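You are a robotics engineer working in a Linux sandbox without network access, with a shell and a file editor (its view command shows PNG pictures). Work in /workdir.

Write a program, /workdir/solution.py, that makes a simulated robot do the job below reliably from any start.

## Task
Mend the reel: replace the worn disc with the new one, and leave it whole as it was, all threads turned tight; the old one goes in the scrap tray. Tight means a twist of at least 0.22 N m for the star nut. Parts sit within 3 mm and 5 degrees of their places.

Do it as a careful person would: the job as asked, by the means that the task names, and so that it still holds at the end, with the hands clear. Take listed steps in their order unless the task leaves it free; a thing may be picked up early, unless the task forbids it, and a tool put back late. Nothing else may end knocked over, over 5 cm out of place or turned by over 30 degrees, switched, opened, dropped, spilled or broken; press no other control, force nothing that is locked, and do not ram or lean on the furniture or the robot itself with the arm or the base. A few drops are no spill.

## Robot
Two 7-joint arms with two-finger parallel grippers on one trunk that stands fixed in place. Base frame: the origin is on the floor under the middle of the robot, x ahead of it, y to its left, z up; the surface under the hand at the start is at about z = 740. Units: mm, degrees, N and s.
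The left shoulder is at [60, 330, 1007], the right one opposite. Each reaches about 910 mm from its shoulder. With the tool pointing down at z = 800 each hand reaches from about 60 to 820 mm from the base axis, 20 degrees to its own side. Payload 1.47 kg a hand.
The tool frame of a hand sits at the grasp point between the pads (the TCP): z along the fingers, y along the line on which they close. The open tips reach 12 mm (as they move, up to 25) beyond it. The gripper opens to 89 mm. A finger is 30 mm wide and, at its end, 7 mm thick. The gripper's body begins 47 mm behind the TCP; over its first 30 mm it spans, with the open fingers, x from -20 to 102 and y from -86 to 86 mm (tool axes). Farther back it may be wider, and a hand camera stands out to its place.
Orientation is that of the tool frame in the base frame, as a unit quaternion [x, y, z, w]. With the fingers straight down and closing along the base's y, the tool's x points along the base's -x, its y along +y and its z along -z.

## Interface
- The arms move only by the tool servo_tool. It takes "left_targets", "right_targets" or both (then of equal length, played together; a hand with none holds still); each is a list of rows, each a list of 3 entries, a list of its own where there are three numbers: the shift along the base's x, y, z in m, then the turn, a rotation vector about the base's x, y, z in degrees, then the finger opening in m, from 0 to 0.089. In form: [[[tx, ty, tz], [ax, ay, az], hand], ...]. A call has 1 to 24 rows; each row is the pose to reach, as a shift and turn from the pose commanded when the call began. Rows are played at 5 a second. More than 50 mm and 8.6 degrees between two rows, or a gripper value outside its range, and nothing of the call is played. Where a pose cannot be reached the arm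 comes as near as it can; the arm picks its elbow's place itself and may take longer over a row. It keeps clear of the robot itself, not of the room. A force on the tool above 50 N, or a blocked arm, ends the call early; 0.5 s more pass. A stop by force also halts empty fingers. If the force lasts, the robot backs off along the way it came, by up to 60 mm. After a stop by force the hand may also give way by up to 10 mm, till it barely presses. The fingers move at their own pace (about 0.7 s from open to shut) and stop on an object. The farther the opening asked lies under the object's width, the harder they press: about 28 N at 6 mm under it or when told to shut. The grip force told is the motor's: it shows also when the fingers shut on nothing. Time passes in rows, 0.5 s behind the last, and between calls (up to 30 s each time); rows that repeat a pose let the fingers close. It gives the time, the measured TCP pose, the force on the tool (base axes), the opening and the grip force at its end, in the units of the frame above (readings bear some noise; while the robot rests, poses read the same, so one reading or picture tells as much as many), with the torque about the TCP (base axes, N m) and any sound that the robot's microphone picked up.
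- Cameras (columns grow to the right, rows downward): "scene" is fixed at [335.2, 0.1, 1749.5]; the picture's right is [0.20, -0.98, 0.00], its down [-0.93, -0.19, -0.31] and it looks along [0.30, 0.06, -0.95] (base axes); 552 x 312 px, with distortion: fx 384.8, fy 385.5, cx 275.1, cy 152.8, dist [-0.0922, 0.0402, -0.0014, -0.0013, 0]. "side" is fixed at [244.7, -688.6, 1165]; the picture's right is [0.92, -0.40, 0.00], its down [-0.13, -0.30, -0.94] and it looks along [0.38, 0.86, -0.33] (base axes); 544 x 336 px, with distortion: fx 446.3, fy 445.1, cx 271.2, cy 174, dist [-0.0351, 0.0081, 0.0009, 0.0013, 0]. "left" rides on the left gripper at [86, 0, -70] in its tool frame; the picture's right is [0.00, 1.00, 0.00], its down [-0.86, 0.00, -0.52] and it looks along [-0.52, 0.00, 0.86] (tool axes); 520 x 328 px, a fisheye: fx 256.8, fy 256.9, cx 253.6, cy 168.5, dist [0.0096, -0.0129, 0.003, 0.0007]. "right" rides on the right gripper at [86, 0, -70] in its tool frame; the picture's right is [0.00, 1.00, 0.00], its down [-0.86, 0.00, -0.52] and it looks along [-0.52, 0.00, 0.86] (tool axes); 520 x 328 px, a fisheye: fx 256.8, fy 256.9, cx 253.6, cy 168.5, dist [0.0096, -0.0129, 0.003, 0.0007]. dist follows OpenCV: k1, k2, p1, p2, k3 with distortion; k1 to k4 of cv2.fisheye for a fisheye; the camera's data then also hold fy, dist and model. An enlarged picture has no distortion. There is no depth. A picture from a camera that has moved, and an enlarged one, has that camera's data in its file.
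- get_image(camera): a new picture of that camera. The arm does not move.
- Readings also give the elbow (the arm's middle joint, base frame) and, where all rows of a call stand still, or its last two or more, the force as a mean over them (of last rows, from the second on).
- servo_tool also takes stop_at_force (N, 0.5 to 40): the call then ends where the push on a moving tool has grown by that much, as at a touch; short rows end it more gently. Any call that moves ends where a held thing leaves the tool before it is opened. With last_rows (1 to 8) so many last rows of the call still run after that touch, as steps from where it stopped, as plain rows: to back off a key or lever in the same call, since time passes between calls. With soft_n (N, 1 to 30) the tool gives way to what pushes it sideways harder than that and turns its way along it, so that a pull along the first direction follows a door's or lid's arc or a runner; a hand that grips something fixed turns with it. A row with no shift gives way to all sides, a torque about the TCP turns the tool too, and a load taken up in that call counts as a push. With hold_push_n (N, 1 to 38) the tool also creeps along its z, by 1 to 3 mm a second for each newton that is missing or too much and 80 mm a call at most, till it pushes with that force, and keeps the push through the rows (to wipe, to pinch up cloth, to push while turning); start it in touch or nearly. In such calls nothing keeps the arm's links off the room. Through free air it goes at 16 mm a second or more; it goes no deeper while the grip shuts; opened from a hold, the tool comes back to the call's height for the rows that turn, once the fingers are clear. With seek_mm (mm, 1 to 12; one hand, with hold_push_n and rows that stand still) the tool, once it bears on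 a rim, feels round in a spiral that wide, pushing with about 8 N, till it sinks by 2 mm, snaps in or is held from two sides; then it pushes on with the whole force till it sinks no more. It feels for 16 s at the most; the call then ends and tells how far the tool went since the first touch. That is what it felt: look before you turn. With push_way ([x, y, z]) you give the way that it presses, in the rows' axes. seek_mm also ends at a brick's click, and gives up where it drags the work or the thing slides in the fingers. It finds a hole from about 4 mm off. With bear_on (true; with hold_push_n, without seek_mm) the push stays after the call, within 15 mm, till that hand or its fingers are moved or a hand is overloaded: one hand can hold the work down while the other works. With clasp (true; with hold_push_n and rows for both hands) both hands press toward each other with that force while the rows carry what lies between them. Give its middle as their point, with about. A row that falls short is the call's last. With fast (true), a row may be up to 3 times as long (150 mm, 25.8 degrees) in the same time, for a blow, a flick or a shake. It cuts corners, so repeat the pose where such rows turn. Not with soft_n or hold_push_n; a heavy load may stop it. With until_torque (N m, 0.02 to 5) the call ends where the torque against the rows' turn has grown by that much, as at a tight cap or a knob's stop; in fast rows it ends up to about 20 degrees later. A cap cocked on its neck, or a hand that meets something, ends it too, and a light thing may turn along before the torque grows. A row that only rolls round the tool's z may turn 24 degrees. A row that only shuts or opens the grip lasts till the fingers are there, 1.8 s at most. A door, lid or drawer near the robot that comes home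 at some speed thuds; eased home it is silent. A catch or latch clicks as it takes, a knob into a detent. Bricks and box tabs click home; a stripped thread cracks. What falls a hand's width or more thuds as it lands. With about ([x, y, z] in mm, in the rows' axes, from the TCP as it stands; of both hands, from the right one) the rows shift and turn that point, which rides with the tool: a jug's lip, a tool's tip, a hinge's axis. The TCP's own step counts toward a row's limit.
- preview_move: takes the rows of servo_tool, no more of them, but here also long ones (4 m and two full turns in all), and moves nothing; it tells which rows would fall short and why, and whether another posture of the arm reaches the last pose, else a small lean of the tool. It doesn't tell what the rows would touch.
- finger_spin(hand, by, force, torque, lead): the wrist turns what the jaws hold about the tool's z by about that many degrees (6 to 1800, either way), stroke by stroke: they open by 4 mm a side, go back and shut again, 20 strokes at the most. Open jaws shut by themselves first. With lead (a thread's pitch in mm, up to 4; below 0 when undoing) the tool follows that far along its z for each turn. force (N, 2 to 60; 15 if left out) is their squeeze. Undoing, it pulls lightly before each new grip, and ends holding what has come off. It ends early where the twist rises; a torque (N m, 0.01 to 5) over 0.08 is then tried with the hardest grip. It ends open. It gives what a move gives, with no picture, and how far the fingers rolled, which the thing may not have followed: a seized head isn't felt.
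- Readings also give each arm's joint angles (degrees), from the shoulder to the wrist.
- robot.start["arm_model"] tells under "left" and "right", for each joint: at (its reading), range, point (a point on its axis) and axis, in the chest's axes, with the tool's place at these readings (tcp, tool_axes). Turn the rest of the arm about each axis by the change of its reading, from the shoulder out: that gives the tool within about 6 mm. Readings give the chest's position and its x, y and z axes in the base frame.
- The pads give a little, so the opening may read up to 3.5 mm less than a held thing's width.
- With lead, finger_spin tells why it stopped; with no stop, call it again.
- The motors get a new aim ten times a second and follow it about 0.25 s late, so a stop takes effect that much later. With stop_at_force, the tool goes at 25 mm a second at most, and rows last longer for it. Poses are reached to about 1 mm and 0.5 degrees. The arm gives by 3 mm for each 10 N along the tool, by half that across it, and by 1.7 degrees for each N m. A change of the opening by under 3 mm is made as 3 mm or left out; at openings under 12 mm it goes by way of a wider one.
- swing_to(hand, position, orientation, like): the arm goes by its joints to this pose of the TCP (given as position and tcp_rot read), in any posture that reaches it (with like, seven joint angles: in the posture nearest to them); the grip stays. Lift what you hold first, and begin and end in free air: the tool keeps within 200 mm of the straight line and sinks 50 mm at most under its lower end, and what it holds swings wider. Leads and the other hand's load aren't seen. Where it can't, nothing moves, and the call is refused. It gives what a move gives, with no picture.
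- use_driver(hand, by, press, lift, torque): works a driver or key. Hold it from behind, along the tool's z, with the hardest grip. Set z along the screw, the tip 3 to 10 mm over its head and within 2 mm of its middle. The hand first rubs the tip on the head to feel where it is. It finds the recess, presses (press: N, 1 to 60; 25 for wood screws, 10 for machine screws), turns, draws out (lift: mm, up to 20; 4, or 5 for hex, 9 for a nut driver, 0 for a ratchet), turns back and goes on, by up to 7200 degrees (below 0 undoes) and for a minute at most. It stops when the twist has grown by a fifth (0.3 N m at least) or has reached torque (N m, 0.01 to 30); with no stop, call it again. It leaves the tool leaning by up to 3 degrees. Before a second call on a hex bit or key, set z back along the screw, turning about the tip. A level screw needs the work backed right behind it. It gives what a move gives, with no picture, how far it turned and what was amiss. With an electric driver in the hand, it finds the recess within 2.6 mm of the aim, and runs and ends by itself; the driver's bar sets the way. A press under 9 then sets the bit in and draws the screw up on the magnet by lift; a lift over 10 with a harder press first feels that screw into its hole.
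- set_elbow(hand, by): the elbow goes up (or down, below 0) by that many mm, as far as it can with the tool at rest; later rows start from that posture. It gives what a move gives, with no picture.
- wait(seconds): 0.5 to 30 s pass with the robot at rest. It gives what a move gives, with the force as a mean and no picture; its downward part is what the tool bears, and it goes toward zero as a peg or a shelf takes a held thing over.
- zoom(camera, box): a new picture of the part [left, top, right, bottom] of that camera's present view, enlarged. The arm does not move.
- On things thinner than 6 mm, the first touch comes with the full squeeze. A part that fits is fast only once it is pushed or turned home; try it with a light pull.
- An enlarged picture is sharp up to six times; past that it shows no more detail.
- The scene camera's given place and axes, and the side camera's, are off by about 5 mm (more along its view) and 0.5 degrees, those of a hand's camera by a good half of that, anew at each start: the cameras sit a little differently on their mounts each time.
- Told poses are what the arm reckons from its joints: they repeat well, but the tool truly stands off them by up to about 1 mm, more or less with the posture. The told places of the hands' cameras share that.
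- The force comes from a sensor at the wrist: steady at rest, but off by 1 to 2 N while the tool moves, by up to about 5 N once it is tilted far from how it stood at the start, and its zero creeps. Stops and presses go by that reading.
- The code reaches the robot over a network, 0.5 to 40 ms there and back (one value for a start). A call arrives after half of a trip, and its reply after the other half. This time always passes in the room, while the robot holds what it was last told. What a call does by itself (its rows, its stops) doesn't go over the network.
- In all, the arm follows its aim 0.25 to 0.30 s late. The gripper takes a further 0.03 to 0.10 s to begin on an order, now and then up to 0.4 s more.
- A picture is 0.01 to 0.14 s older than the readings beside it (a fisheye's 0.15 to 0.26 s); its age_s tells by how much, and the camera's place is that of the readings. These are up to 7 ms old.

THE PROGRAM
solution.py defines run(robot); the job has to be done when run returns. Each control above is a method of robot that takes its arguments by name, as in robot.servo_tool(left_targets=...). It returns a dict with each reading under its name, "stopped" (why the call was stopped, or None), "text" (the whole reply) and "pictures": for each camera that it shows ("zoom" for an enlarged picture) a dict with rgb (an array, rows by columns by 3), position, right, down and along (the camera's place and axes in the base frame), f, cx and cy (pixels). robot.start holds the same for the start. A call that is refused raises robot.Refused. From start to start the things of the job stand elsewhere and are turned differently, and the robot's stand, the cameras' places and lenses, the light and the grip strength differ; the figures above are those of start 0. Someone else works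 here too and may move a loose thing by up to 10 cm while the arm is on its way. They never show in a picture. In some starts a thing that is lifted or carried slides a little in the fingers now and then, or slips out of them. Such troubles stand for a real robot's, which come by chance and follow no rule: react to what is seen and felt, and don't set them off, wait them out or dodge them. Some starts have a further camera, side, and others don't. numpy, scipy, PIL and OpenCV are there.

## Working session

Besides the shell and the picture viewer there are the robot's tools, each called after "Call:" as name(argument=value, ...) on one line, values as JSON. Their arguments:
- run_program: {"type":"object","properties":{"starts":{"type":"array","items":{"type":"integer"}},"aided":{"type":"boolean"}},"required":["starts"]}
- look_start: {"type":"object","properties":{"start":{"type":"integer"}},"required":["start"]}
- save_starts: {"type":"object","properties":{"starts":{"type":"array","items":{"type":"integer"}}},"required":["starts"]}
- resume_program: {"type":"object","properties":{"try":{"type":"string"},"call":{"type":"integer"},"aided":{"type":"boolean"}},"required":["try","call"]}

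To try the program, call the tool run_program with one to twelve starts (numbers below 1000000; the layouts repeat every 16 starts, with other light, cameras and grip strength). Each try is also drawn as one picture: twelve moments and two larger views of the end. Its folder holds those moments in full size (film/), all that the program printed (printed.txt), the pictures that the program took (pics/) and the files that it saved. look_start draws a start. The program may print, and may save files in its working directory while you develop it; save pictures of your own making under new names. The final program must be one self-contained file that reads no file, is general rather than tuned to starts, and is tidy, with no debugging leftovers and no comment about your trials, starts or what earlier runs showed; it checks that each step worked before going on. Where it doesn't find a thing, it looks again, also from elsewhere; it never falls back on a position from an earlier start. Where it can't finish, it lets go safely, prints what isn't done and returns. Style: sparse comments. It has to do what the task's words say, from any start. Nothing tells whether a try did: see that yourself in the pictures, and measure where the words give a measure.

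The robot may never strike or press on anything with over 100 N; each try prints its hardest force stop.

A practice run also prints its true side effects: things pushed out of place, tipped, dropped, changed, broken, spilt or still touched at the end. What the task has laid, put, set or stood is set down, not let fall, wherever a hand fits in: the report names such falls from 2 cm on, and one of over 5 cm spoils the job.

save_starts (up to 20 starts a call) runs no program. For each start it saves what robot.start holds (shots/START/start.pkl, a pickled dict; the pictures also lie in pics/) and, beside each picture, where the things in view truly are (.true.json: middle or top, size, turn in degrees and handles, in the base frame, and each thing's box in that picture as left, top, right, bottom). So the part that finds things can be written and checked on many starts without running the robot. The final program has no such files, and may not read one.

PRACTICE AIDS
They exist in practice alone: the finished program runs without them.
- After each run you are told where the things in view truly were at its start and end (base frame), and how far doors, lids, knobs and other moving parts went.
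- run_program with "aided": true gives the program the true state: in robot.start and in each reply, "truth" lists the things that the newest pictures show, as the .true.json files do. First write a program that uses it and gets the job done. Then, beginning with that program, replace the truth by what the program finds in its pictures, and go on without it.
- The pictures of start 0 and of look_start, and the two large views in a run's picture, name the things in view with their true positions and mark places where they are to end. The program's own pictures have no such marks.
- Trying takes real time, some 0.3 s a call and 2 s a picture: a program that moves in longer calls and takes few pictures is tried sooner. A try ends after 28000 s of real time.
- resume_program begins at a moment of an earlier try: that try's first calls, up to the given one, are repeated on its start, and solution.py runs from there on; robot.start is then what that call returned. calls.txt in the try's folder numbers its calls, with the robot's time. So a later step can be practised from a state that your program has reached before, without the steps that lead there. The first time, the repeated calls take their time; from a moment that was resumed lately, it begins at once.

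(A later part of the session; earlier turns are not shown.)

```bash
            self.over_spindle(arm.sign * (arm.sign * yaw % 360))
        else:
            return False
        self.push_home(seat[2])
        arm.release()
        self.rise(arm)
        return False

    def fasten(self):
        arm, seat = self.main, self.seat(NUT)[2]
        found = self.locate(NUT)
        if found.mounted:
            underside = self.grip_mounted(NUT, found)[2]
        elif self.fetch(NUT, found):
            underside = seat + NUT_TRAVEL
            self.over_spindle(self.reel_yaw())
            self.push_home(underside)
            arm.part = None
        else:
            return False
        self.screw(underside)
        arm.release()
        proud = self.nut_top() - seat - NUT.height
        log(f"  proud {proud:.2f}")  #DBG
        if proud > 2:
            self.take_off(NUT, self.locate(NUT))
            raise Missed(f"the star nut jammed {proud:.0f} mm above its seat")
        return True


def grasp_of(part, tilt):
    """Where a part's origin is to lie in the tool frame; tilted fingers take it near their low corner."""
    slope = abs(np.sin(np.radians(tilt)))
    from_corner = min(15, 3.5 / max(slope, 0.01))
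    contact = np.array([(from_corner - 15) * np.sign(tilt), 0, tip_reach(part.width)])
    return contact - attitude(0, tilt).inv().apply(UP) * (part.hold + from_corner * slope - 0.5 * (tilt != 0))


def run(robot):
    robot = Spy(robot)  #DBG
    job = Job(robot)
    steps = list(job.steps())
    while steps and job.persist(steps[0][1]):
        log(f"DONE {steps[0][0]}")  #DBG
        steps.pop(0)

    def stand_clear():
        for arm in job.arms:
            job.withdraw(arm)
        return True
    job.persist(stand_clear)
    print("Not done: " + "; ".join(name for name, _ in steps) if steps else "The reel is mended.")
EOF
python3 - <<'EOF'
import sys; sys.path.insert(0,'/workdir/dev')
from ed import *
sub('a_head','PALM = 47           # behind the TCP','PALM = 45           # behind the TCP')
between('c_view','        spots = [(point, value, 0.0)','    def behind','''        return self.peaks(score, 0.3)

''')
between('c_view','    def room_around','    def in_tray','''    def cover(self, points):
        """The cells that a body with these corners hides."""
        cells = np.rint((self.behind(points)[:, :2] - self.XY[0, 0]) / self.CELL).astype(np.int32)
        return cv2.fillConvexPoly(np.zeros(self.bare.shape, np.uint8), cv2.convexHull(cells[:, ::-1]), 1) > 0

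    def room_around(self, part, place, turn, blocks):
        """A function giving how far points appear from all things on the bench but this part and these blocks."""
        points = place + part.edges[:, :3] @ turn.T
        known = self.cover(np.vstack([points, points * [1, 1, 0] + points[:, 2].min() * UP]))
        for middle, turn, size in blocks:
            corners = np.array(list(itertools.product((-0.5, 0.5), (-0.5, 0.5), (0, 1))))
            known |= self.cover(middle + (corners * size) @ turn.T)
        room = self.signed_distance(self.grown(~self.bare & ~known, -3, 5))
        return lambda points: self.at(room, self.behind(points))

''')
sub('c_view','''    swing = part.period / 2 if swing is None else swing
    best, score = view.fit(part.edges, pose, (span''','''    swing = part.period / 2 if swing is None else swing
    best, score = view.fit(part.edges, pose, (span''')
EOF
cat > dev/drops.py <<'EOF'


def run(robot):
    """Practice only: drop each part on purpose and photograph it."""
    import json
    robot = Spy(robot); job = Job(robot); job.persist(job.survey); arm = job.main
    rng = np.random.default_rng(int(abs(robot.start["pictures"]["scene"]["position"][0]) * 1000))
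    forced = rng.random() < 0.4
    def name_of(part): return {"spool": "reel spool", "crank": "reel crank", "collar": "spring collar"}.get(part.name, part.name)
    def where(part):
        for cam in ("left", "scene"):
            robot.get_image(camera=cam)
            for t in Spy.seen:
                if t["name"] == name_of(part) and "centre" in t: return t
    for part in (NUT, COLLAR, CRANK, SPOOL, WORN_DISC):
        for attempt in range(3):
            try:
                job.free_hands()
                found = job.see_mounted(part, job.reel_yaw())
                if not found: break
                job.take_off(part, found)
                if part is NUT: job.hover(arm, job.axis)
                spot = job.free_spot(part, [arm])
                if forced:
                    job.hover(arm, spot, 90, 56); log(f"tilted {arm.joints} {arm.reading('elbow')}")
                    arm.move(z=job.bench + rng.uniform(10, 40) - arm.hang(90, 56)[2] + 0); log(f"low {arm.joints} {arm.reading('ft_force')}")
                    arm.move(z=arm.pose[2] + 40)
                    span = arm.span; arm.part = None; start = arm.pose[:3].copy()
                    arm.opening = span + 20
                    arm.move(start + [rng.uniform(-30, 30), -30, 0], step=30)
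                else:
                    way = unit(spot[:2] - job.axis); d = rng.uniform(2, 45); span = arm.span; arm.part = None
                    start = arm.pose[:3].copy(); arm.move(start + [*(way * d), 0]); arm.opening = span + 20
                    arm.move(arm.pose[:3] + [*(way * rng.uniform(3, 40)), 0])
                robot.wait(seconds=2)
            except Missed as e:
                log(f"missed {e}")
            job.free_hands(); job.hover(arm, job.axis)
            t = where(part); log(f"DROP {part.name} forced {forced} axis {job.axis} {t}")
            if t is None or t["centre"][2] < 700: break
            c = np.array(t["centre"], float)
            if apart(c, job.axis) < 18 and c[2] > 775 and t["tilt"] < 25: continue
            if apart(c, job.axis) > 330: break
            for yaw in (60, 180, 300):
                job.hover(arm, c, yaw, opening=89)
                wide = arm.view(); n = Spy.calls
                z = arm.close_up(c + [*rng.uniform(-5, 5, 2), 0], part.extent + 25)
                pickle.dump(dict(part=part.name, truth=t, all=Spy.seen, wide=wide.picture, zoom=z.picture, shift=arm.rotation.apply(arm.lens_error),
                                 axis=job.axis, bench=job.bench, bare=np.packbits(job.bare), tray=job.tray), open(f"d_{part.name[:4]}_{yaw}.pkl", "wb"))
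            break
import pickle
EOF
python3 dev/build.py && cat dev/drops.py >> solution.py && python3 -m pyflakes solution.py 2>/dev/null | head
```

```text
1348 lines
```

```bash
cd /workdir && ls && ls src dev runs | head -100 && wc -l src/* solution.py
```

```text
dev
m0.png
m1.png
pics
runs
shots
solution.py
src
src_v2
start0
v.png
v2.png
dev:
base.py
base2.py
build.py
crop.py
drops.py
ed.py
geo.py
kin.py
mont.py
pm.py
t1.py
t2.py
t3.py
t4.py
t5.py
t6.py
t7.py
t8.py
u.py
v1.py
v2.py

runs:
002_start0
003_start0
004_start0
005_start0
005_start11
006_start0
006_start14
006_start7
007_start14
008_start14
009_start0
009_start1
009_start2
010_start14
011_start0
011_start1
011_start11
012_start11
013_start10
013_start11
013_start12
013_start13
013_start2
013_start3
013_start4
013_start5
013_start6
013_start7
013_start8
013_start9

src:
a_head.py
b_parts.py
c_view.py
d_arm.py
e_job.py
z_debug.py
    53 src/a_head.py
    87 src/b_parts.py
   308 src/c_view.py
   229 src/d_arm.py
   649 src/e_job.py
    22 src/z_debug.py
  1399 solution.py
  2747 total
```

```bash
cd /workdir && cat src/a_head.py src/b_parts.py
```

```text
"""Mend the fishing reel: strip its spindle, scrap the worn disc, rebuild it with the new one.

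Millimetres, degrees and newtons in the base frame. A part's frame has its origin in the
middle of its underside and z along its bore.
"""
import itertools
from dataclasses import dataclass
from functools import partial

import cv2
import numpy as np
from scipy.spatial.transform import Rotation

UP = np.array([0.0, 0.0, 1.0])
BENCH = 740.0       # roughly; it is measured by touch
TRAVEL = 160        # TCP over the bench that clears the reel
RUN_IN = 65         # the last stretch to a place on the bench, along the fingers
PALM = 45           # behind the TCP
SPREAD = 14         # of the open fingers beyond a part's width
WRIST = 160         # travel of the last joint that is used, either way
TILTS = (0, -8, 8, -13, 13, -18, 18, -23, 23, -28, 28)
TILT_RANGE = (-30, 56)  # in which the hand stays off the bench
OUTLOOKS = ((480, 60), (480, -200), (480, 280), (620, -100), (620, 200), (350, -20), (600, -380), (600, 420))
SURE = 0.45         # share of a part's outline that a picture must show
TIGHT = 0.22        # N m
TWIST = 0.36        # N m, what the nut is drawn to
TRIES = 10


def turned(yaw):
    return Rotation.from_euler("z", yaw, degrees=True).as_matrix()


def heading(vector):
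    return float(np.degrees(np.arctan2(vector[1], vector[0])))


def wrap(angle, period=360):
    return (angle + period / 2) % period - period / 2


def outside_box(x, y, half_x, half_y):
    return np.maximum(abs(x) - half_x, abs(y) - half_y)


def unit(vectors):
    return vectors / (np.linalg.norm(vectors, axis=-1, keepdims=True) + 1e-12)


def apart(a, b):
    return float(np.hypot(a[0] - b[0], a[1] - b[1]))


# ---------------------------------------------------------------- the parts

def samples(point, tangent, wall, face, radius=0.0):
    """Rows for points on an edge: place, direction, normals of the two faces that meet there, radius.

    A radius marks the outline of a round wall, which lies that far beside the point as seen."""
    return np.hstack([*np.broadcast_arrays(point, tangent, wall, face), np.full((len(point), 1), radius)])


def loop(radius, z, count, face, wall=1, x=0.0, lobes=0.0):
    angle = np.linspace(0, 2 * np.pi, count, endpoint=False) + 0.01
    r = radius + lobes * np.cos(6 * angle)
    out = np.stack([np.cos(angle), np.sin(angle), 0 * angle], 1)
    tangent = unit(r[:, None] * np.cross(UP, out) - (6 * lobes * np.sin(6 * angle))[:, None] * out)
    return samples(r[:, None] * out + [x, 0, z], tangent, wall * out, face * UP)


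def sides(radius, low, high, x=0.0):
    line = np.linspace([x, 0, low], [x, 0, high], int((high - low) / 3) + 2)
    return np.vstack([samples(line, UP, 0, 0, side * radius) for side in (-1, 1)])


def bar(first, last, count):
    return np.vstack([samples(np.linspace([first, 6 * side, z], [last, 6 * side, z], count), [1, 0, 0], [0, side, 0], face * UP)
                      for side in (-1, 1) for z, face in ((3.5, 1), (0.3, -1))])


def drum(radius, height, count=48, x=0.0, waist=0.0):
    return np.vstack([loop(radius - 0.3, height - 0.3, count, 1, x=x), loop(radius - 0.2, 0.7, count * 2 // 3, -1, x=x),
                      sides(radius - waist, 1.5 + waist, height - 1.5 - waist, x)])


def bore(height, radius=3.7):
    return np.vstack([loop(radius, height, 12, 1, wall=0), loop(radius, 0, 12, -1, wall=0)])


@dataclass(frozen=True, eq=False)
class Part:
    name: str
    width: float        # between the pads
    height: float       # of its top face
    seat: float         # of its underside over the bench, when it is in the reel
    hold: float         # of the fingertips over its underside
    extent: float       # radius that takes in all of it
    colour: str
    edges: np.ndarray
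    period: float = 0   # of its outline in yaw; 0 if it is round

    @property
    def middle(self):
        return UP * self.height / 2

    @property
    def mark(self):
        """The point that bears its colour."""
        return KNOB if self.period == 360 else self.middle

    def turns(self):
        """All the ways in which it may lie, coarsely."""
        if self.period == 360:
            angles = itertools.product(range(0, 360, 4), (-24, -12, 0, 12, 24), range(0, 360, 30))
            return Rotation.from_euler("ZYX", list(angles), degrees=True).as_matrix()
        angles = [(way, lean, spin) for lean in range(0, 91, 10) for spin in range(0, int(self.period) or 1, 12)
                  for way in np.linspace(0, 360, 1 + int(30 * np.sin(np.radians(lean))), endpoint=False)]
        return Rotation.from_euler("ZYZ", angles, degrees=True).as_matrix()


KNOB = np.array([60.5, 0, 19])
DISC_EDGES = np.vstack([drum(19, 9), bore(9)])
NEW_DISC = Part("new disc", 38, 9, 36, 2, 19, "cork", DISC_EDGES)
WORN_DISC = Part("worn disc", 38, 9, 36, 2, 19, "brown", DISC_EDGES)
SPOOL = Part("spool", 54, 34, 45, 10, 27, "blue", np.vstack([drum(27, 34, waist=2.5), bore(34)]))
CRANK = Part("crank", 22, 12, 79, 2, 69, "black", np.vstack([
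    drum(11, 12, 32), bore(12), drum(8, 12, 20, x=-33.5), bar(16, 48, 10),
    loop(9, 28, 12, 1, wall=0, x=KNOB[0]), loop(6, 32, 8, 0, x=KNOB[0]), sides(9, 12, 27, KNOB[0])]), 360)
COLLAR = Part("collar", 22, 10, 91, 2, 11, "red", np.vstack([drum(11, 10), bore(10)]))
NUT = Part("star nut", 33, 13, 101, 2.5, 19, "gold", np.vstack([
    loop(16, 13, 72, 1, lobes=2.5), loop(16, 0, 36, -1, lobes=2.5), bore(13, 3.3)]), 60)

TRAY_SIZE = (120, 100, 24)
TRAY_FLOOR = 4
BASE_SIZE = (150, 120, 16)
SPINDLE_TOP = 112.6     # over the bench
NUT_TRAVEL = 6.3        # along the thread
PITCH = 1.0
```

```bash
cd /workdir && cat src/c_view.py
```

```text
# ---------------------------------------------------------------- pictures

class View:
    """A picture and its camera; `shift` corrects the camera's told place."""

    def __init__(self, picture, shift=0.0):
        self.picture = picture
        self.origin = np.asarray(picture["position"], float) + shift
        self.axes = np.array([picture["right"], picture["down"], picture["along"]], float)
        self.fields = {}

    def project(self, points):
        pic = self.picture
        x, y, z = np.moveaxis((np.asarray(points, float) - self.origin) @ self.axes.T, -1, 0)
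        k = pic.get("dist")
        if pic.get("model") == "fisheye":
            r = np.hypot(x, y) + 1e-9
            t = np.arctan2(r, z)
            scale = t * np.polyval([k[3], k[2], k[1], k[0], 1], t * t) / r
            x, y = x * scale, y * scale
        else:
            x, y = x / np.maximum(z, 1e-3), y / np.maximum(z, 1e-3)
            if k is not None:
                r2 = np.minimum(x * x + y * y, 1.5)
                scale = np.polyval([k[4], k[1], k[0], 1], r2)
                x, y = (x * scale + 2 * k[2] * x * y + k[3] * (r2 + 2 * x * x),
                        y * scale + 2 * k[3] * x * y + k[2] * (r2 + 2 * y * y))
        return np.stack([pic["f"] * x + pic["cx"], pic.get("fy", pic["f"]) * y + pic["cy"]], -1)

    def scale(self, point):
        """Pixels a millimetre there."""
        return self.picture["f"] / np.linalg.norm(point - self.origin)

    def sample(self, image, pixels):
        grid = pixels.reshape(-1, pixels.shape[-2], 2).astype(np.float32)
        rows = [cv2.remap(image, grid[i:i + 30000], None, cv2.INTER_LINEAR)
                for i in range(0, len(grid), 30000)]
        return np.concatenate(rows).reshape(*pixels.shape[:-1], -1)

    def colours(self, points):
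        """Colour at each point; black outside the picture."""
        return self.sample(self.picture["rgb"], self.project(points)).astype(np.float32)

    def field(self, blur):
        """Thinned edges as doubled-angle vectors, spread by `blur` pixels."""
        if not self.fields:
            image = np.sqrt(self.picture["rgb"].astype(np.float32) + 6)
            image = cv2.GaussianBlur(image, (0, 0), 1.4)
            gx, gy = (cv2.Sobel(image, cv2.CV_32F, *d) for d in ((1, 0), (0, 1)))
            doubled = np.stack([(gx * gx - gy * gy).sum(2), 2 * (gx * gy).sum(2)], -1)
            power = np.linalg.norm(doubled, axis=2) + 1e-9
            strength = np.sqrt(power)
            angle = np.arctan2(doubled[..., 1], doubled[..., 0]) / 2
            floor = max(0.5, 2 * float(np.median(strength)))
            thin = cv2.Canny(*((100 * strength * f(angle)).astype(np.int16) for f in (np.cos, np.sin)),
                             80 * floor, 100 * floor, L2gradient=True) > 0
            self.fields[0] = doubled * (thin * strength / (strength + floor) / power)[..., None]
        blur = round(max(blur, 1.0), 1)
        if blur not in self.fields:
            spread = cv2.GaussianBlur(self.fields[0], (0, 0), blur) * (2.5 * blur)
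            size = np.linalg.norm(spread, axis=2, keepdims=True) + 1e-9
            self.fields[blur] = (spread * np.tanh(1.5 * size) / size).astype(np.float32)
        return self.fields[blur]

    def trace(self, edges, places, turns):
        """Pixels of the edges at each of these poses, and the field's weights there: none where they are hidden."""
        point, tangent, wall, face = (edges[:, i:i + 3] @ turns.transpose(0, 2, 1) for i in (0, 3, 6, 9))
        point, radius = point + places[:, None], edges[:, 12]
        sight = unit(self.origin - point)
        shown = np.maximum((wall * sight).sum(-1), (face * sight).sum(-1)) > 0.35
        if radius.any():
            beside = np.cross(tangent, sight)
            shown |= (radius != 0) & (np.linalg.norm(beside, axis=-1) > 0.75)
            point = point + radius[:, None] * unit(beside)
        pixels = self.project(point)
        du, dv = np.moveaxis(unit(self.project(point + 0.1 * tangent) - pixels), -1, 0)
        weights = np.stack([dv * dv - du * du, -2 * du * dv], -1) * (shown / shown.sum(1, keepdims=True))[..., None]
        return pixels, weights

    def match(self, edges, places, turns, blur):
        """How well the edges, put at each of these poses, lie on the picture's edges (0 to 1)."""
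        pixels, weights = self.trace(edges, places, turns)
        return (self.sample(self.field(blur * self.scale(places[0])), pixels) * weights).sum((1, 2))

    def search(self, part, mark, span, count=6):
        """Rough places and turns of a part that lies anyhow, its mark within `span` of this point as seen."""
        turns, sight = part.turns(), unit(mark - self.origin)
        scale, steps = self.scale(mark), np.arange(-span, span + 1, 1.6)
        field = self.field(1.1 * scale)
        shifts = np.array(list(itertools.product(steps, steps)))
        marks = mark + shifts @ unit(np.cross(sight, self.axes[[1, 0]]))
        scores, places = [], []
        for depth in (0,) if part is CRANK else (-10, 0, 10):
            pixels, weights = self.trace(part.edges[::2], mark + depth * sight - turns @ part.mark, turns)
            pixels, weights = pixels.astype(np.float32), weights.astype(np.float32)
            for point, shift in zip(marks, self.project(marks) - self.project(mark)):
                scores.append(np.einsum("tnc,tnc->t", self.sample(field, pixels + shift.astype(np.float32)), weights))
                places.append(point + depth * unit(point - self.origin))
        scores, places, found = np.array(scores), np.array(places), []
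        for _ in range(count):
            i, j = np.unravel_index(np.argmax(scores), scores.shape)
            found.append((places[i] - turns[j] @ part.mark, turns[j]))
            alike = (turns[:, :, 2] @ turns[j, :, 2] > 0.93) & ((turns[:, :, 0] @ turns[j, :, 0] > 0.98) | (part is not CRANK))
            scores[np.ix_(np.linalg.norm(np.cross(places - places[i], sight), axis=1) < 6, alike)] = -1
        return found

    def fit(self, edges, pose, spans, steps):
        """Best values, and their score, for `pose` (rows of values -> places, turns) within ±spans."""
        steps = np.where(np.array(spans) > 0, steps, 0.0)
        axes = [np.arange(-(span // step), span // step + 1) * step if span else [0.0]
                for span, step in zip(spans, steps)]
        values = np.array(list(itertools.product(*axes)))
        edges = edges[self.trace(edges, *pose(values[::len(values) // 40 + 1]))[1].any((0, 2))]
        scores = np.concatenate([self.match(edges[::2], *pose(values[i:i + 3000]), 1.0)
                                 for i in range(0, len(values), 3000)])
        around = np.unique(np.array(list(itertools.product((-1, 0, 1), repeat=len(steps)))) * steps, axis=0)
        results = []
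        for _ in range(4):
            best = values[np.argmax(scores)]
            scores[(np.abs(values - best) <= 1.5 * steps).all(1)] = -1
            for size, blur in ((0.5, 0.6), (0.25, 0.35), (0.1, 0.3)):
                for _ in range(6):
                    near = best + size * around
                    fine = self.match(edges, *pose(near), blur)
                    best, before = near[np.argmax(fine)], best
                    if np.allclose(best, before):
                        break
            results.append((float(fine.max()), best))
        score, best = max(results, key=lambda result: result[0])
        return best, score


def fit_level(view, part, place, span, yaw=0.0, swing=None, depth=0.0):
    """Place, yaw and score of an upright part near `place`; `depth` frees its height."""
    sight = (view.origin - place) / (view.origin - place)[2]

    def pose(values):
        return place + values[:, :3] @ [[1, 0, 0], [0, 1, 0], sight], turned(yaw + values[:, 3])
    swing = part.period / 2 if swing is None else swing
    best, score = view.fit(part.edges, pose, (span, span, depth, swing),
                           (1.5, 1.5, 5.0, 130 / (part.extent + 3)))
    return pose(best[None])[0][0], yaw + best[3], score


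def fit_on_axis(view, part, seat, rise, yaw=0.0, swing=None):
    """Height over its seat, yaw and score of a part on the spindle."""
    def pose(values):
        return seat + np.outer(values[:, 0] + rise / 2, UP) + np.outer(values[:, 1], across), turned(yaw + values[:, 2])
    across = view.axes[0] * [1, 1, 0]
    swing = part.period / 2 if swing is None else swing
    best, score = view.fit(part.edges, pose, (rise / 2 + 3, 1.5, swing), (2.0, 1.5, 130 / (part.extent + 3)))
    return best[0] + rise / 2, yaw + best[2], score


def fit_held(view, part, place, yaw, closing):
    """Place, tilt about the closing line, yaw and score of a part between the pads."""
    face = place + part.height * UP
    sight = (view.origin - face) / np.linalg.norm(view.origin - face)
    across = np.cross(closing, sight)

    def pose(values):
        turns = Rotation.from_rotvec(np.outer(values[:, 2], closing), degrees=True).as_matrix()
        places = face + values[:, [0, 1, 4]] @ [across, sight, closing] - part.height * turns[:, :, 2]
        return places, turns @ turned(yaw + values[:, 3])
    swing = 4 if part is CRANK else 0
    best, score = view.fit(part.edges, pose, (9, 8, 20, swing, 0.5), (1.2, 4.0, 4.0, 2.0, 1.0))
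    return pose(best[None])[0][0], best[2], yaw + best[3], score


def fit_anyhow(views, part, poses):
    """Place, turn and score of a part that lies anyhow: the best that these rough poses lead to in all views."""
    random = np.random.default_rng(0)
    results = []
    for place, turn in poses:
        for size, blur in np.repeat([(2.0, 1.2), (1.0, 0.8), (0.5, 0.5), (0.25, 0.35)], 5, axis=0):
            sight = unit(place - views[0].origin)
            shift, spin, depth = random.normal(size=(3, 150, 3)) * size * (random.random((3, 150, 3)) < 0.6)
            shift, spin = 0.6 * shift + 3 * depth[:, :1] * sight, spin * [1, 1, 1] / min(part.extent, 20)
            shift[0] = spin[0] = 0
            turns = turn @ Rotation.from_rotvec(spin * ([1, 0.4, 0.3] if part is CRANK else 1)).as_matrix()
            places = place + (turn - turns) @ part.middle + shift
            scores = np.mean([view.match(part.edges, places, turns, blur) for view in views], axis=0)
            place, turn = places[np.argmax(scores)], turns[np.argmax(scores)]
        results.append((place, turn, float(scores.max())))
    return sorted(results, key=lambda result: -result[2])


class Chart:
    """A picture laid flat on a level plane, its colours reckoned against the green of the bench."""

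    CELL = 2.0
    XY = np.stack(np.meshgrid(np.arange(200, 1000, CELL), np.arange(-620, 620, CELL), indexing="ij"), -1)

    def __init__(self, view, z):
        self.view, self.z = view, z
        rgb = view.colours(np.dstack([self.XY, np.full(self.XY.shape[:2], z)]))
        red, green, blue = np.moveaxis(rgb, -1, 0)
        greenish = (green > 1.08 * red) & (green > 1.03 * blue) & (green > 40)
        bench = np.median(rgb[greenish], axis=0) if greenish.sum() > 500 else np.array([90, 120, 90])
        ratio = np.log((rgb + 8) / (bench + 8))
        warm, cool = ratio[..., 0] - ratio[..., 1], ratio[..., 2] - ratio[..., 1]
        light = np.log((rgb.sum(-1) + 1) / bench.sum())
        bare = (abs(warm) < 0.13) & (abs(cool) < 0.2) & (light > -1.1)
        self.bare = cv2.medianBlur(bare.astype(np.uint8), 5) > 0
        self.masks = {
            "cork": (warm > 0.33) & (warm < 0.8) & (cool < -0.12) & (light > -0.4),
            "brown": (warm > 0.25) & (warm < 1.0) & (cool < 0.05) & (light < -0.45) & (light > -2),
            "gold": (warm > 0.25) & (warm < 0.9) & ((cool < -0.3) | (light > 0.3) & (cool < 0.05)),
            "red": (warm > 0.75) & (cool > -0.8),
            "blue": (cool > 0.45) & (warm < 0),
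            "yellow": (warm > 0.03) & (warm < 0.33) & (cool < -0.45) & (light > -0.6),
            "black": (light < -0.75) & (abs(warm - 0.2) < 0.3) & (abs(cool - 0.15) < 0.35) & (rgb.sum(-1) > 0),
            "paper": (warm > 0.13) & (warm < 0.45) & (cool > -0.05) & (cool < 0.4) & (light > 0.15),
            "thing": ~bare & (rgb.sum(-1) > 0),
        }

    @classmethod
    def share(cls, mask, outer, inner=-1):
        """For each cell, the share of the ring around it that the mask covers."""
        steps = np.arange(-(outer // cls.CELL), outer // cls.CELL + 1) * cls.CELL
        radius = np.hypot(*np.meshgrid(steps, steps))
        ring = ((radius <= outer) & (radius > inner)).astype(np.float32)
        return cv2.filter2D(mask.astype(np.float32), -1, ring / ring.sum())

    @classmethod
    def distance(cls, point):
        return np.linalg.norm(cls.XY - np.asarray(point)[:2], axis=-1)

    @classmethod
    def signed_distance(cls, mask):
        """From the mask's edge, below zero inside it."""
        outside, inside = (cv2.distanceTransform(m.astype(np.uint8), cv2.DIST_L2, 5) for m in (~mask, mask))
        return np.minimum(outside, 1000) * cls.CELL - inside * cls.CELL

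    @classmethod
    def grown(cls, mask, *steps):
        for step in steps:
            mask = cls.signed_distance(mask) < step
        return mask

    @classmethod
    def at(cls, layer, points):
        cells = np.rint((np.asarray(points)[..., :2] - cls.XY[0, 0]) / cls.CELL).astype(int)
        cells = np.clip(cells, 0, np.array(layer.shape) - 1)
        return layer[cells[..., 0], cells[..., 1]]

    @classmethod
    def peaks(cls, score, least, count=4):
        found = []
        while len(found) < count and score.max() > least:
            point = cls.XY[np.unravel_index(np.argmax(score), score.shape)]
            found.append((point, float(score.max())))
            score = np.where(cls.distance(point) < 30, 0, score)
        return found

    def spots(self, part):
        """Likely places of a part, each with a score and a yaw."""
        mask = self.masks[part.colour]
        if part is SPOOL:
            mask = mask | self.masks["yellow"]
        radius = 9 if part is CRANK else part.width / 2
        around = self.share(mask, radius + 20, radius + 10)
        score = (self.share(mask, radius) - around - self.share(self.masks["paper"], 60)
                 - 0.25 * self.share(~self.bare, radius + 20, radius + 10))
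        return self.peaks(score, 0.3)

    def behind(self, points):
        """Where on the chart these points appear."""
        rays = points - self.view.origin
        return self.view.origin + rays * (self.z - self.view.origin[2]) / rays[:, 2:]

    def cover(self, points):
        """The cells that a body with these corners hides."""
        cells = np.rint((self.behind(points)[:, :2] - self.XY[0, 0]) / self.CELL).astype(np.int32)
        return cv2.fillConvexPoly(np.zeros(self.bare.shape, np.uint8), cv2.convexHull(cells[:, ::-1]), 1) > 0

    def room_around(self, part, place, turn, blocks):
        """A function giving how far points appear from all things on the bench but this part and these blocks."""
        points = place + part.edges[:, :3] @ turn.T
        known = self.cover(np.vstack([points, points * [1, 1, 0] + points[:, 2].min() * UP]))
        for middle, turn, size in blocks:
            corners = np.array(list(itertools.product((-0.5, 0.5), (-0.5, 0.5), (0, 1))))
            known |= self.cover(middle + (corners * size) @ turn.T)
        room = self.signed_distance(self.grown(~self.bare & ~known, -3, 5))
        return lambda points: self.at(room, self.behind(points))

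    def in_tray(self, place):
        """Whether the tray's red lies all round a disc."""
        return self.at(self.share(self.masks["red"], 28, 22), place) > 0.6

    def reels(self):
        """Likely places of the whole reel: the spool's blue beside its yellow line."""
        blue, yellow = (self.share(self.masks[colour], 32) for colour in ("blue", "yellow"))
        return self.peaks(np.sqrt(np.maximum(blue * yellow, 0)) - 0.3 * self.share(self.masks["paper"], 50), 0.04)

    def trays(self):
        """Middle and heading of the long side of each red patch of the tray's size."""
        red = cv2.morphologyEx(self.masks["red"].astype(np.uint8), cv2.MORPH_OPEN, np.ones((5, 5), np.uint8))
        found = []
        for outline in cv2.findContours(red, cv2.RETR_EXTERNAL, cv2.CHAIN_APPROX_SIMPLE)[0]:
            points = self.XY[outline[:, 0, 1], outline[:, 0, 0]].astype(np.float32)
            middle, (a, b), angle = cv2.minAreaRect(points)
            misfit = abs(max(a, b) - TRAY_SIZE[0]) + abs(min(a, b) - TRAY_SIZE[1])
            if misfit < 35 and cv2.contourArea(points) > 0.7 * a * b:
                found.append((misfit, np.array(middle), angle if a > b else angle + 90))
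        return [tray[1:] for tray in sorted(found, key=lambda tray: tray[0])]
```

```bash
cd /workdir && cat src/d_arm.py
```

```text
# ---------------------------------------------------------------- the arms

class Missed(Exception):
    """A step went wrong and may be tried again."""


class Slipped(Missed):
    def __init__(self, part, place):
        super().__init__(f"the {part.name} slipped out of the fingers")
        self.part, self.place = part, place


def attitude(yaw, tilt=0.0):
    """The tool pointing down, turned by `yaw` and tipped about its closing line, the camera up."""
    return Rotation.from_euler("ZY", [yaw, tilt + 180], degrees=True)


def tip_reach(opening):
    """The fingertips swing on an arc: how far they stand beyond the TCP."""
    return np.sqrt(55 ** 2 - (opening / 2 - 9) ** 2) - 30


def hand_outline(opening):
    """Points on the fingers, body and camera, in the tool frame."""
    points = [(x, side * (opening / 2 + thick), tip_reach(opening) - up)
              for x in (-15, 0, 15) for side in (-1, 1)
              for up, thick in ((0, 0), (0, 7), (20, 13), (35, 24), (50, 36))]
    points += [(x, y, -PALM) for x in (-20, 20) for y in np.linspace(-1, 1, 9) * (opening / 2 + 42)]
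    points += [(x, y, z) for x in (45, 65, 85, 102) for y in (-25, 0, 25) for z in (-PALM, -90)]
    points += [(55 * np.cos(a), 55 * np.sin(a), z) for a in np.arange(8) * np.pi / 4 for z in (-100, -200)]
    return np.array(points)


class Arm:
    """One arm. Its pose is x, y, z, yaw, tilt; `aim` and `turn` follow what the motors were told."""

    def __init__(self, robot, side):
        self.robot, self.side, self.reply = robot, side, robot.start
        self.sign = 1 if side == "left" else -1
        self.shoulder = (np.array(self.reply["chest position"])
                         + np.array(self.reply["arm_model"][side]["point"][0]) @ np.array(self.reply["chest axes"]))
        self.lens = self.reply["pictures"][side]
        inverse = self.rotation.inv()
        self.mount = {key: inverse.apply(self.lens[key]) for key in ("right", "down", "along")}
        self.mount_place = inverse.apply(self.lens["position"] - self.position)
        self.lens_error, self.calibrated = np.zeros(3), False
        self.pose = self.measured(self.wrist + 160 * self.sign)
        self.aim, self.turn = self.position, self.rotation
        self.opening = min(self.width, 89.0)
        self.part = None            # what it holds,
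        self.span = 0.0             # how wide that is between the pads,
        self.grasp = np.zeros(3)    # its origin
        self.part_turn = np.eye(3)  # and its axes in the tool frame,
        self.first_sight = None     # and how the camera saw it when it was gripped

    def reading(self, name):
        return np.array(self.reply[f"{self.side}_{name}"], float)

    @property
    def position(self):
        return self.reading("position")

    @property
    def rotation(self):
        return Rotation.from_quat(self.reading("tcp_rot"))

    @property
    def width(self):
        return float(self.reading("width"))

    @property
    def joints(self):
        return self.reading("joint angles")

    @property
    def wrist(self):
        """The last joint's angle, growing with yaw."""
        return self.sign * self.joints[6]

    @property
    def level(self):
        """The tilt at which the held part is level."""
        x, _, z = self.part_turn[:, 2]
        level = heading((-z, x))
        return level if self.part is CRANK else wrap(level - 30, 180) + 30

    def held_turn(self, yaw, tilt):
        return attitude(yaw, tilt).as_matrix() @ self.part_turn

    def hang(self, yaw, tilt):
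        """From the TCP to the spot under the held part's middle that is level with its lowest point."""
        points = np.vstack([self.part.middle, self.part.edges[:, :3]]) @ self.part_turn.T + self.grasp
        points = attitude(yaw, tilt).apply(np.vstack([points, hand_outline(self.span)]))
        return np.array([*points[0, :2], points[:, 2].min()])

    def measured(self, near_yaw):
        _, closing, along = self.rotation.as_matrix().T
        yaw = near_yaw + wrap(heading(closing) - 90 - near_yaw)
        return np.array([*self.position, yaw, -np.degrees(np.arcsin(along @ turned(yaw)[:, 0]))])

    def take_stock(self, yaw):
        self.pose, self.aim, self.turn = self.measured(yaw), self.position, self.rotation

    def reaches(self, place, yaw=0.0, tilt=0.0):
        along = attitude(yaw, tilt).apply(UP)
        line = place - 247 * along - self.shoulder
        axial = line @ along
        return np.hypot(axial, np.linalg.norm(line - axial * along) - 76) < 641

    def within_reach(self, place, yaw, tilt):
        place = np.array(place, float)
        while not self.reaches(place, yaw, tilt):
            place[:2] += 0.005 * (self.shoulder - place)[:2]
        return place

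    def move(self, place=None, z=None, yaw=None, tilt=None, opening=None, step=45, roll=8, rest=0, **options):
        """Go straight to a pose; False if a stop that was asked for came on the way."""
        goal = self.pose.copy()
        for index, value in ((slice(3), place), (2, z), (3, yaw), (4, tilt)):
            if value is not None:
                goal[index] = value
        if opening is not None:
            self.opening = opening
        for _ in range(2):
            change = goal - self.pose
            count = max(1, np.linalg.norm(change[:3]) / step, abs(change[3]) / roll + abs(change[4]) / 8)
            poses = np.vstack([np.linspace(self.pose, goal, int(np.ceil(count)) + 1)[1:]] + [goal] * rest)
            for batch in np.array_split(poses, np.ceil(len(poses) / 24)):
                if place is None and z is None:     # rows of pure roll or grip carry no correction
                    self.aim, self.turn = self.pose[:3].copy(), attitude(*self.pose[3:])
                if not self.play(batch, options):
                    break
            else:
                return True
            if self.reply["stopped"]:
                return False
            self.raise_elbow()
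        raise Missed(f"the {self.side} arm does not reach")

    def play(self, poses, options):
        """One call of the servo; False if it was stopped or fell short."""
        rows = [[((pose[:3] - self.aim) / 1000).tolist(),
                 (attitude(*pose[3:]) * self.turn.inv()).as_rotvec(degrees=True).tolist(),
                 float(self.opening) / 1000] for pose in poses]
        wrist = self.wrist
        self.reply = self.robot.servo_tool(**{f"{self.side}_targets": rows}, **options)
        stopped, goal = self.reply["stopped"], poses[-1]
        measured = self.measured(self.pose[3] + self.wrist - wrist)
        short = not stopped and "hold_push_n" not in options and abs(measured - goal).max() > 6
        if stopped and "as much as" not in stopped: log(f"    stop {self.position} F {self.reading('ft_force')} {stopped.split(':', 1)[-1][:60]}")  #DBG
        if short or "out of reach" in self.reply["text"]: log(f"    short {measured - goal} {self.reading('joint angles')} {[l[-90:] for l in self.reply['text'].splitlines() if 'reach' in l]}")  #DBG
        if short or "hold_push_n" in options:
            self.take_stock(measured[3])
        else:
            self.pose = np.where(abs(goal - self.pose) > 0.01, measured, goal) if stopped else goal.copy()
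            self.aim, self.turn = self.pose[:3].copy(), attitude(*self.pose[3:])
            if not stopped and np.linalg.norm(self.reading("ft_force")) < 3:
                self.aim += 0.25 * (self.position - self.aim)
                self.turn = Rotation.from_rotvec(0.25 * (self.rotation * self.turn.inv()).as_rotvec()) * self.turn
        if self.part and self.width < self.span - 6:
            part, self.part = self.part, None
            log(f"    LOST {part.name} {self.position} w {self.width}")  #DBG
            raise Slipped(part, self.position)
        if stopped and not options:
            raise Missed(f"the {self.side} arm was {stopped}")
        return not (stopped or short)

    def swing(self, place, yaw):
        """Go by the joints into the posture that reaches far: upper arm forward, elbow up."""
        log(f"    swing {self.side} {self.joints} {self.position}")  #DBG
        self.reply = self.robot.swing_to(hand=self.side, position=[float(v) for v in place],
                                         orientation=attitude(yaw).as_quat().tolist(),
                                         like=[0, 30, 15, 95, 5, 65, float(self.sign * yaw - 160)])
        log(f"       -> {self.joints} {self.position}")  #DBG
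        self.take_stock(yaw)

    def raise_elbow(self):
        log(f"    elbow {self.reading('elbow')} {self.joints} {self.position}")  #DBG
        self.reply = self.robot.set_elbow(hand=self.side, by=120)
        log(f"       -> {self.reading('elbow')} {self.joints} {self.position}")  #DBG
        self.take_stock(self.pose[3])

    def lower(self, z, step=4, force=4, way=-UP):
        """Feel the way down to `z`; how far above it the tool came to rest."""
        self.move(self.pose[:3] + way * (z - self.pose[2]) / way[2], step=step, stop_at_force=force)
        return self.position[2] - z

    def grip(self, part, span):
        self.move(opening=max(span - 12, 0))
        if part is not NUT or abs(self.width - 33) > 1: log(f"  grip {part.name} {self.position} w {self.width} f {self.reading('finger_force')} F {self.reading('ft_force')}")  #DBG
        if not -3.5 < self.width - span < 5:
            self.move(opening=min(89, max(span, self.width) + SPREAD))
            raise Missed(f"the fingers did not close on the {part.name}")
        self.span = self.width

    def hold(self, part, place, turn):
        inverse = attitude(*self.pose[3:]).inv().as_matrix()
        self.part, self.grasp, self.part_turn = part, inverse @ (place - self.pose[:3]), inverse @ turn

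    def release(self):
        self.part = None
        self.move(opening=self.span + SPREAD)

    def sight_held(self):
        """The held part's offset (tool x and z), tilt and yaw as they appear, and how sure that is."""
        expected = self.position + self.rotation.apply(self.grasp)
        view = self.close_up(expected + self.part.height * UP, self.part.extent + 15)
        yaw = heading(self.held_turn(*self.pose[3:])[:, 0])
        place, tilt, seen_yaw, score = fit_held(view, self.part, expected, yaw, self.rotation.apply([0, 1, 0]))
        x, _, z = self.rotation.inv().apply(place - expected)
        log(f"  held {self.part.name} {expected} x {x:.1f} z {z:.1f} tilt {tilt:.1f} yaw {seen_yaw - yaw:.1f} score {score:.2f} {truth(self.part)}")  #DBG
        return np.array([x, z, tilt, seen_yaw - yaw]), score

    def view(self):
        picture = self.robot.get_image(camera=self.side)["pictures"][self.side]
        return View(picture, self.rotation.apply(self.lens_error))

    def close_up(self, point, half):
        """An enlarged view of `half` mm around a point."""
        camera = {key: self.rotation.apply(axis) for key, axis in self.mount.items()}
        view = View({**self.lens, **camera, "position": self.position + self.rotation.apply(self.mount_place)})
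        size = np.array(self.lens["rgb"].shape[1::-1])
        middle = np.clip(view.project(point), 10, size - 10)
        half = max(20, half * view.scale(point))
        box = [int(v) for v in (*np.maximum(middle - half, 0), *np.minimum(middle + half, size))]
        picture = self.robot.zoom(camera=self.side, box=box)["pictures"]["zoom"]
        return View(picture, self.rotation.apply(self.lens_error))
```

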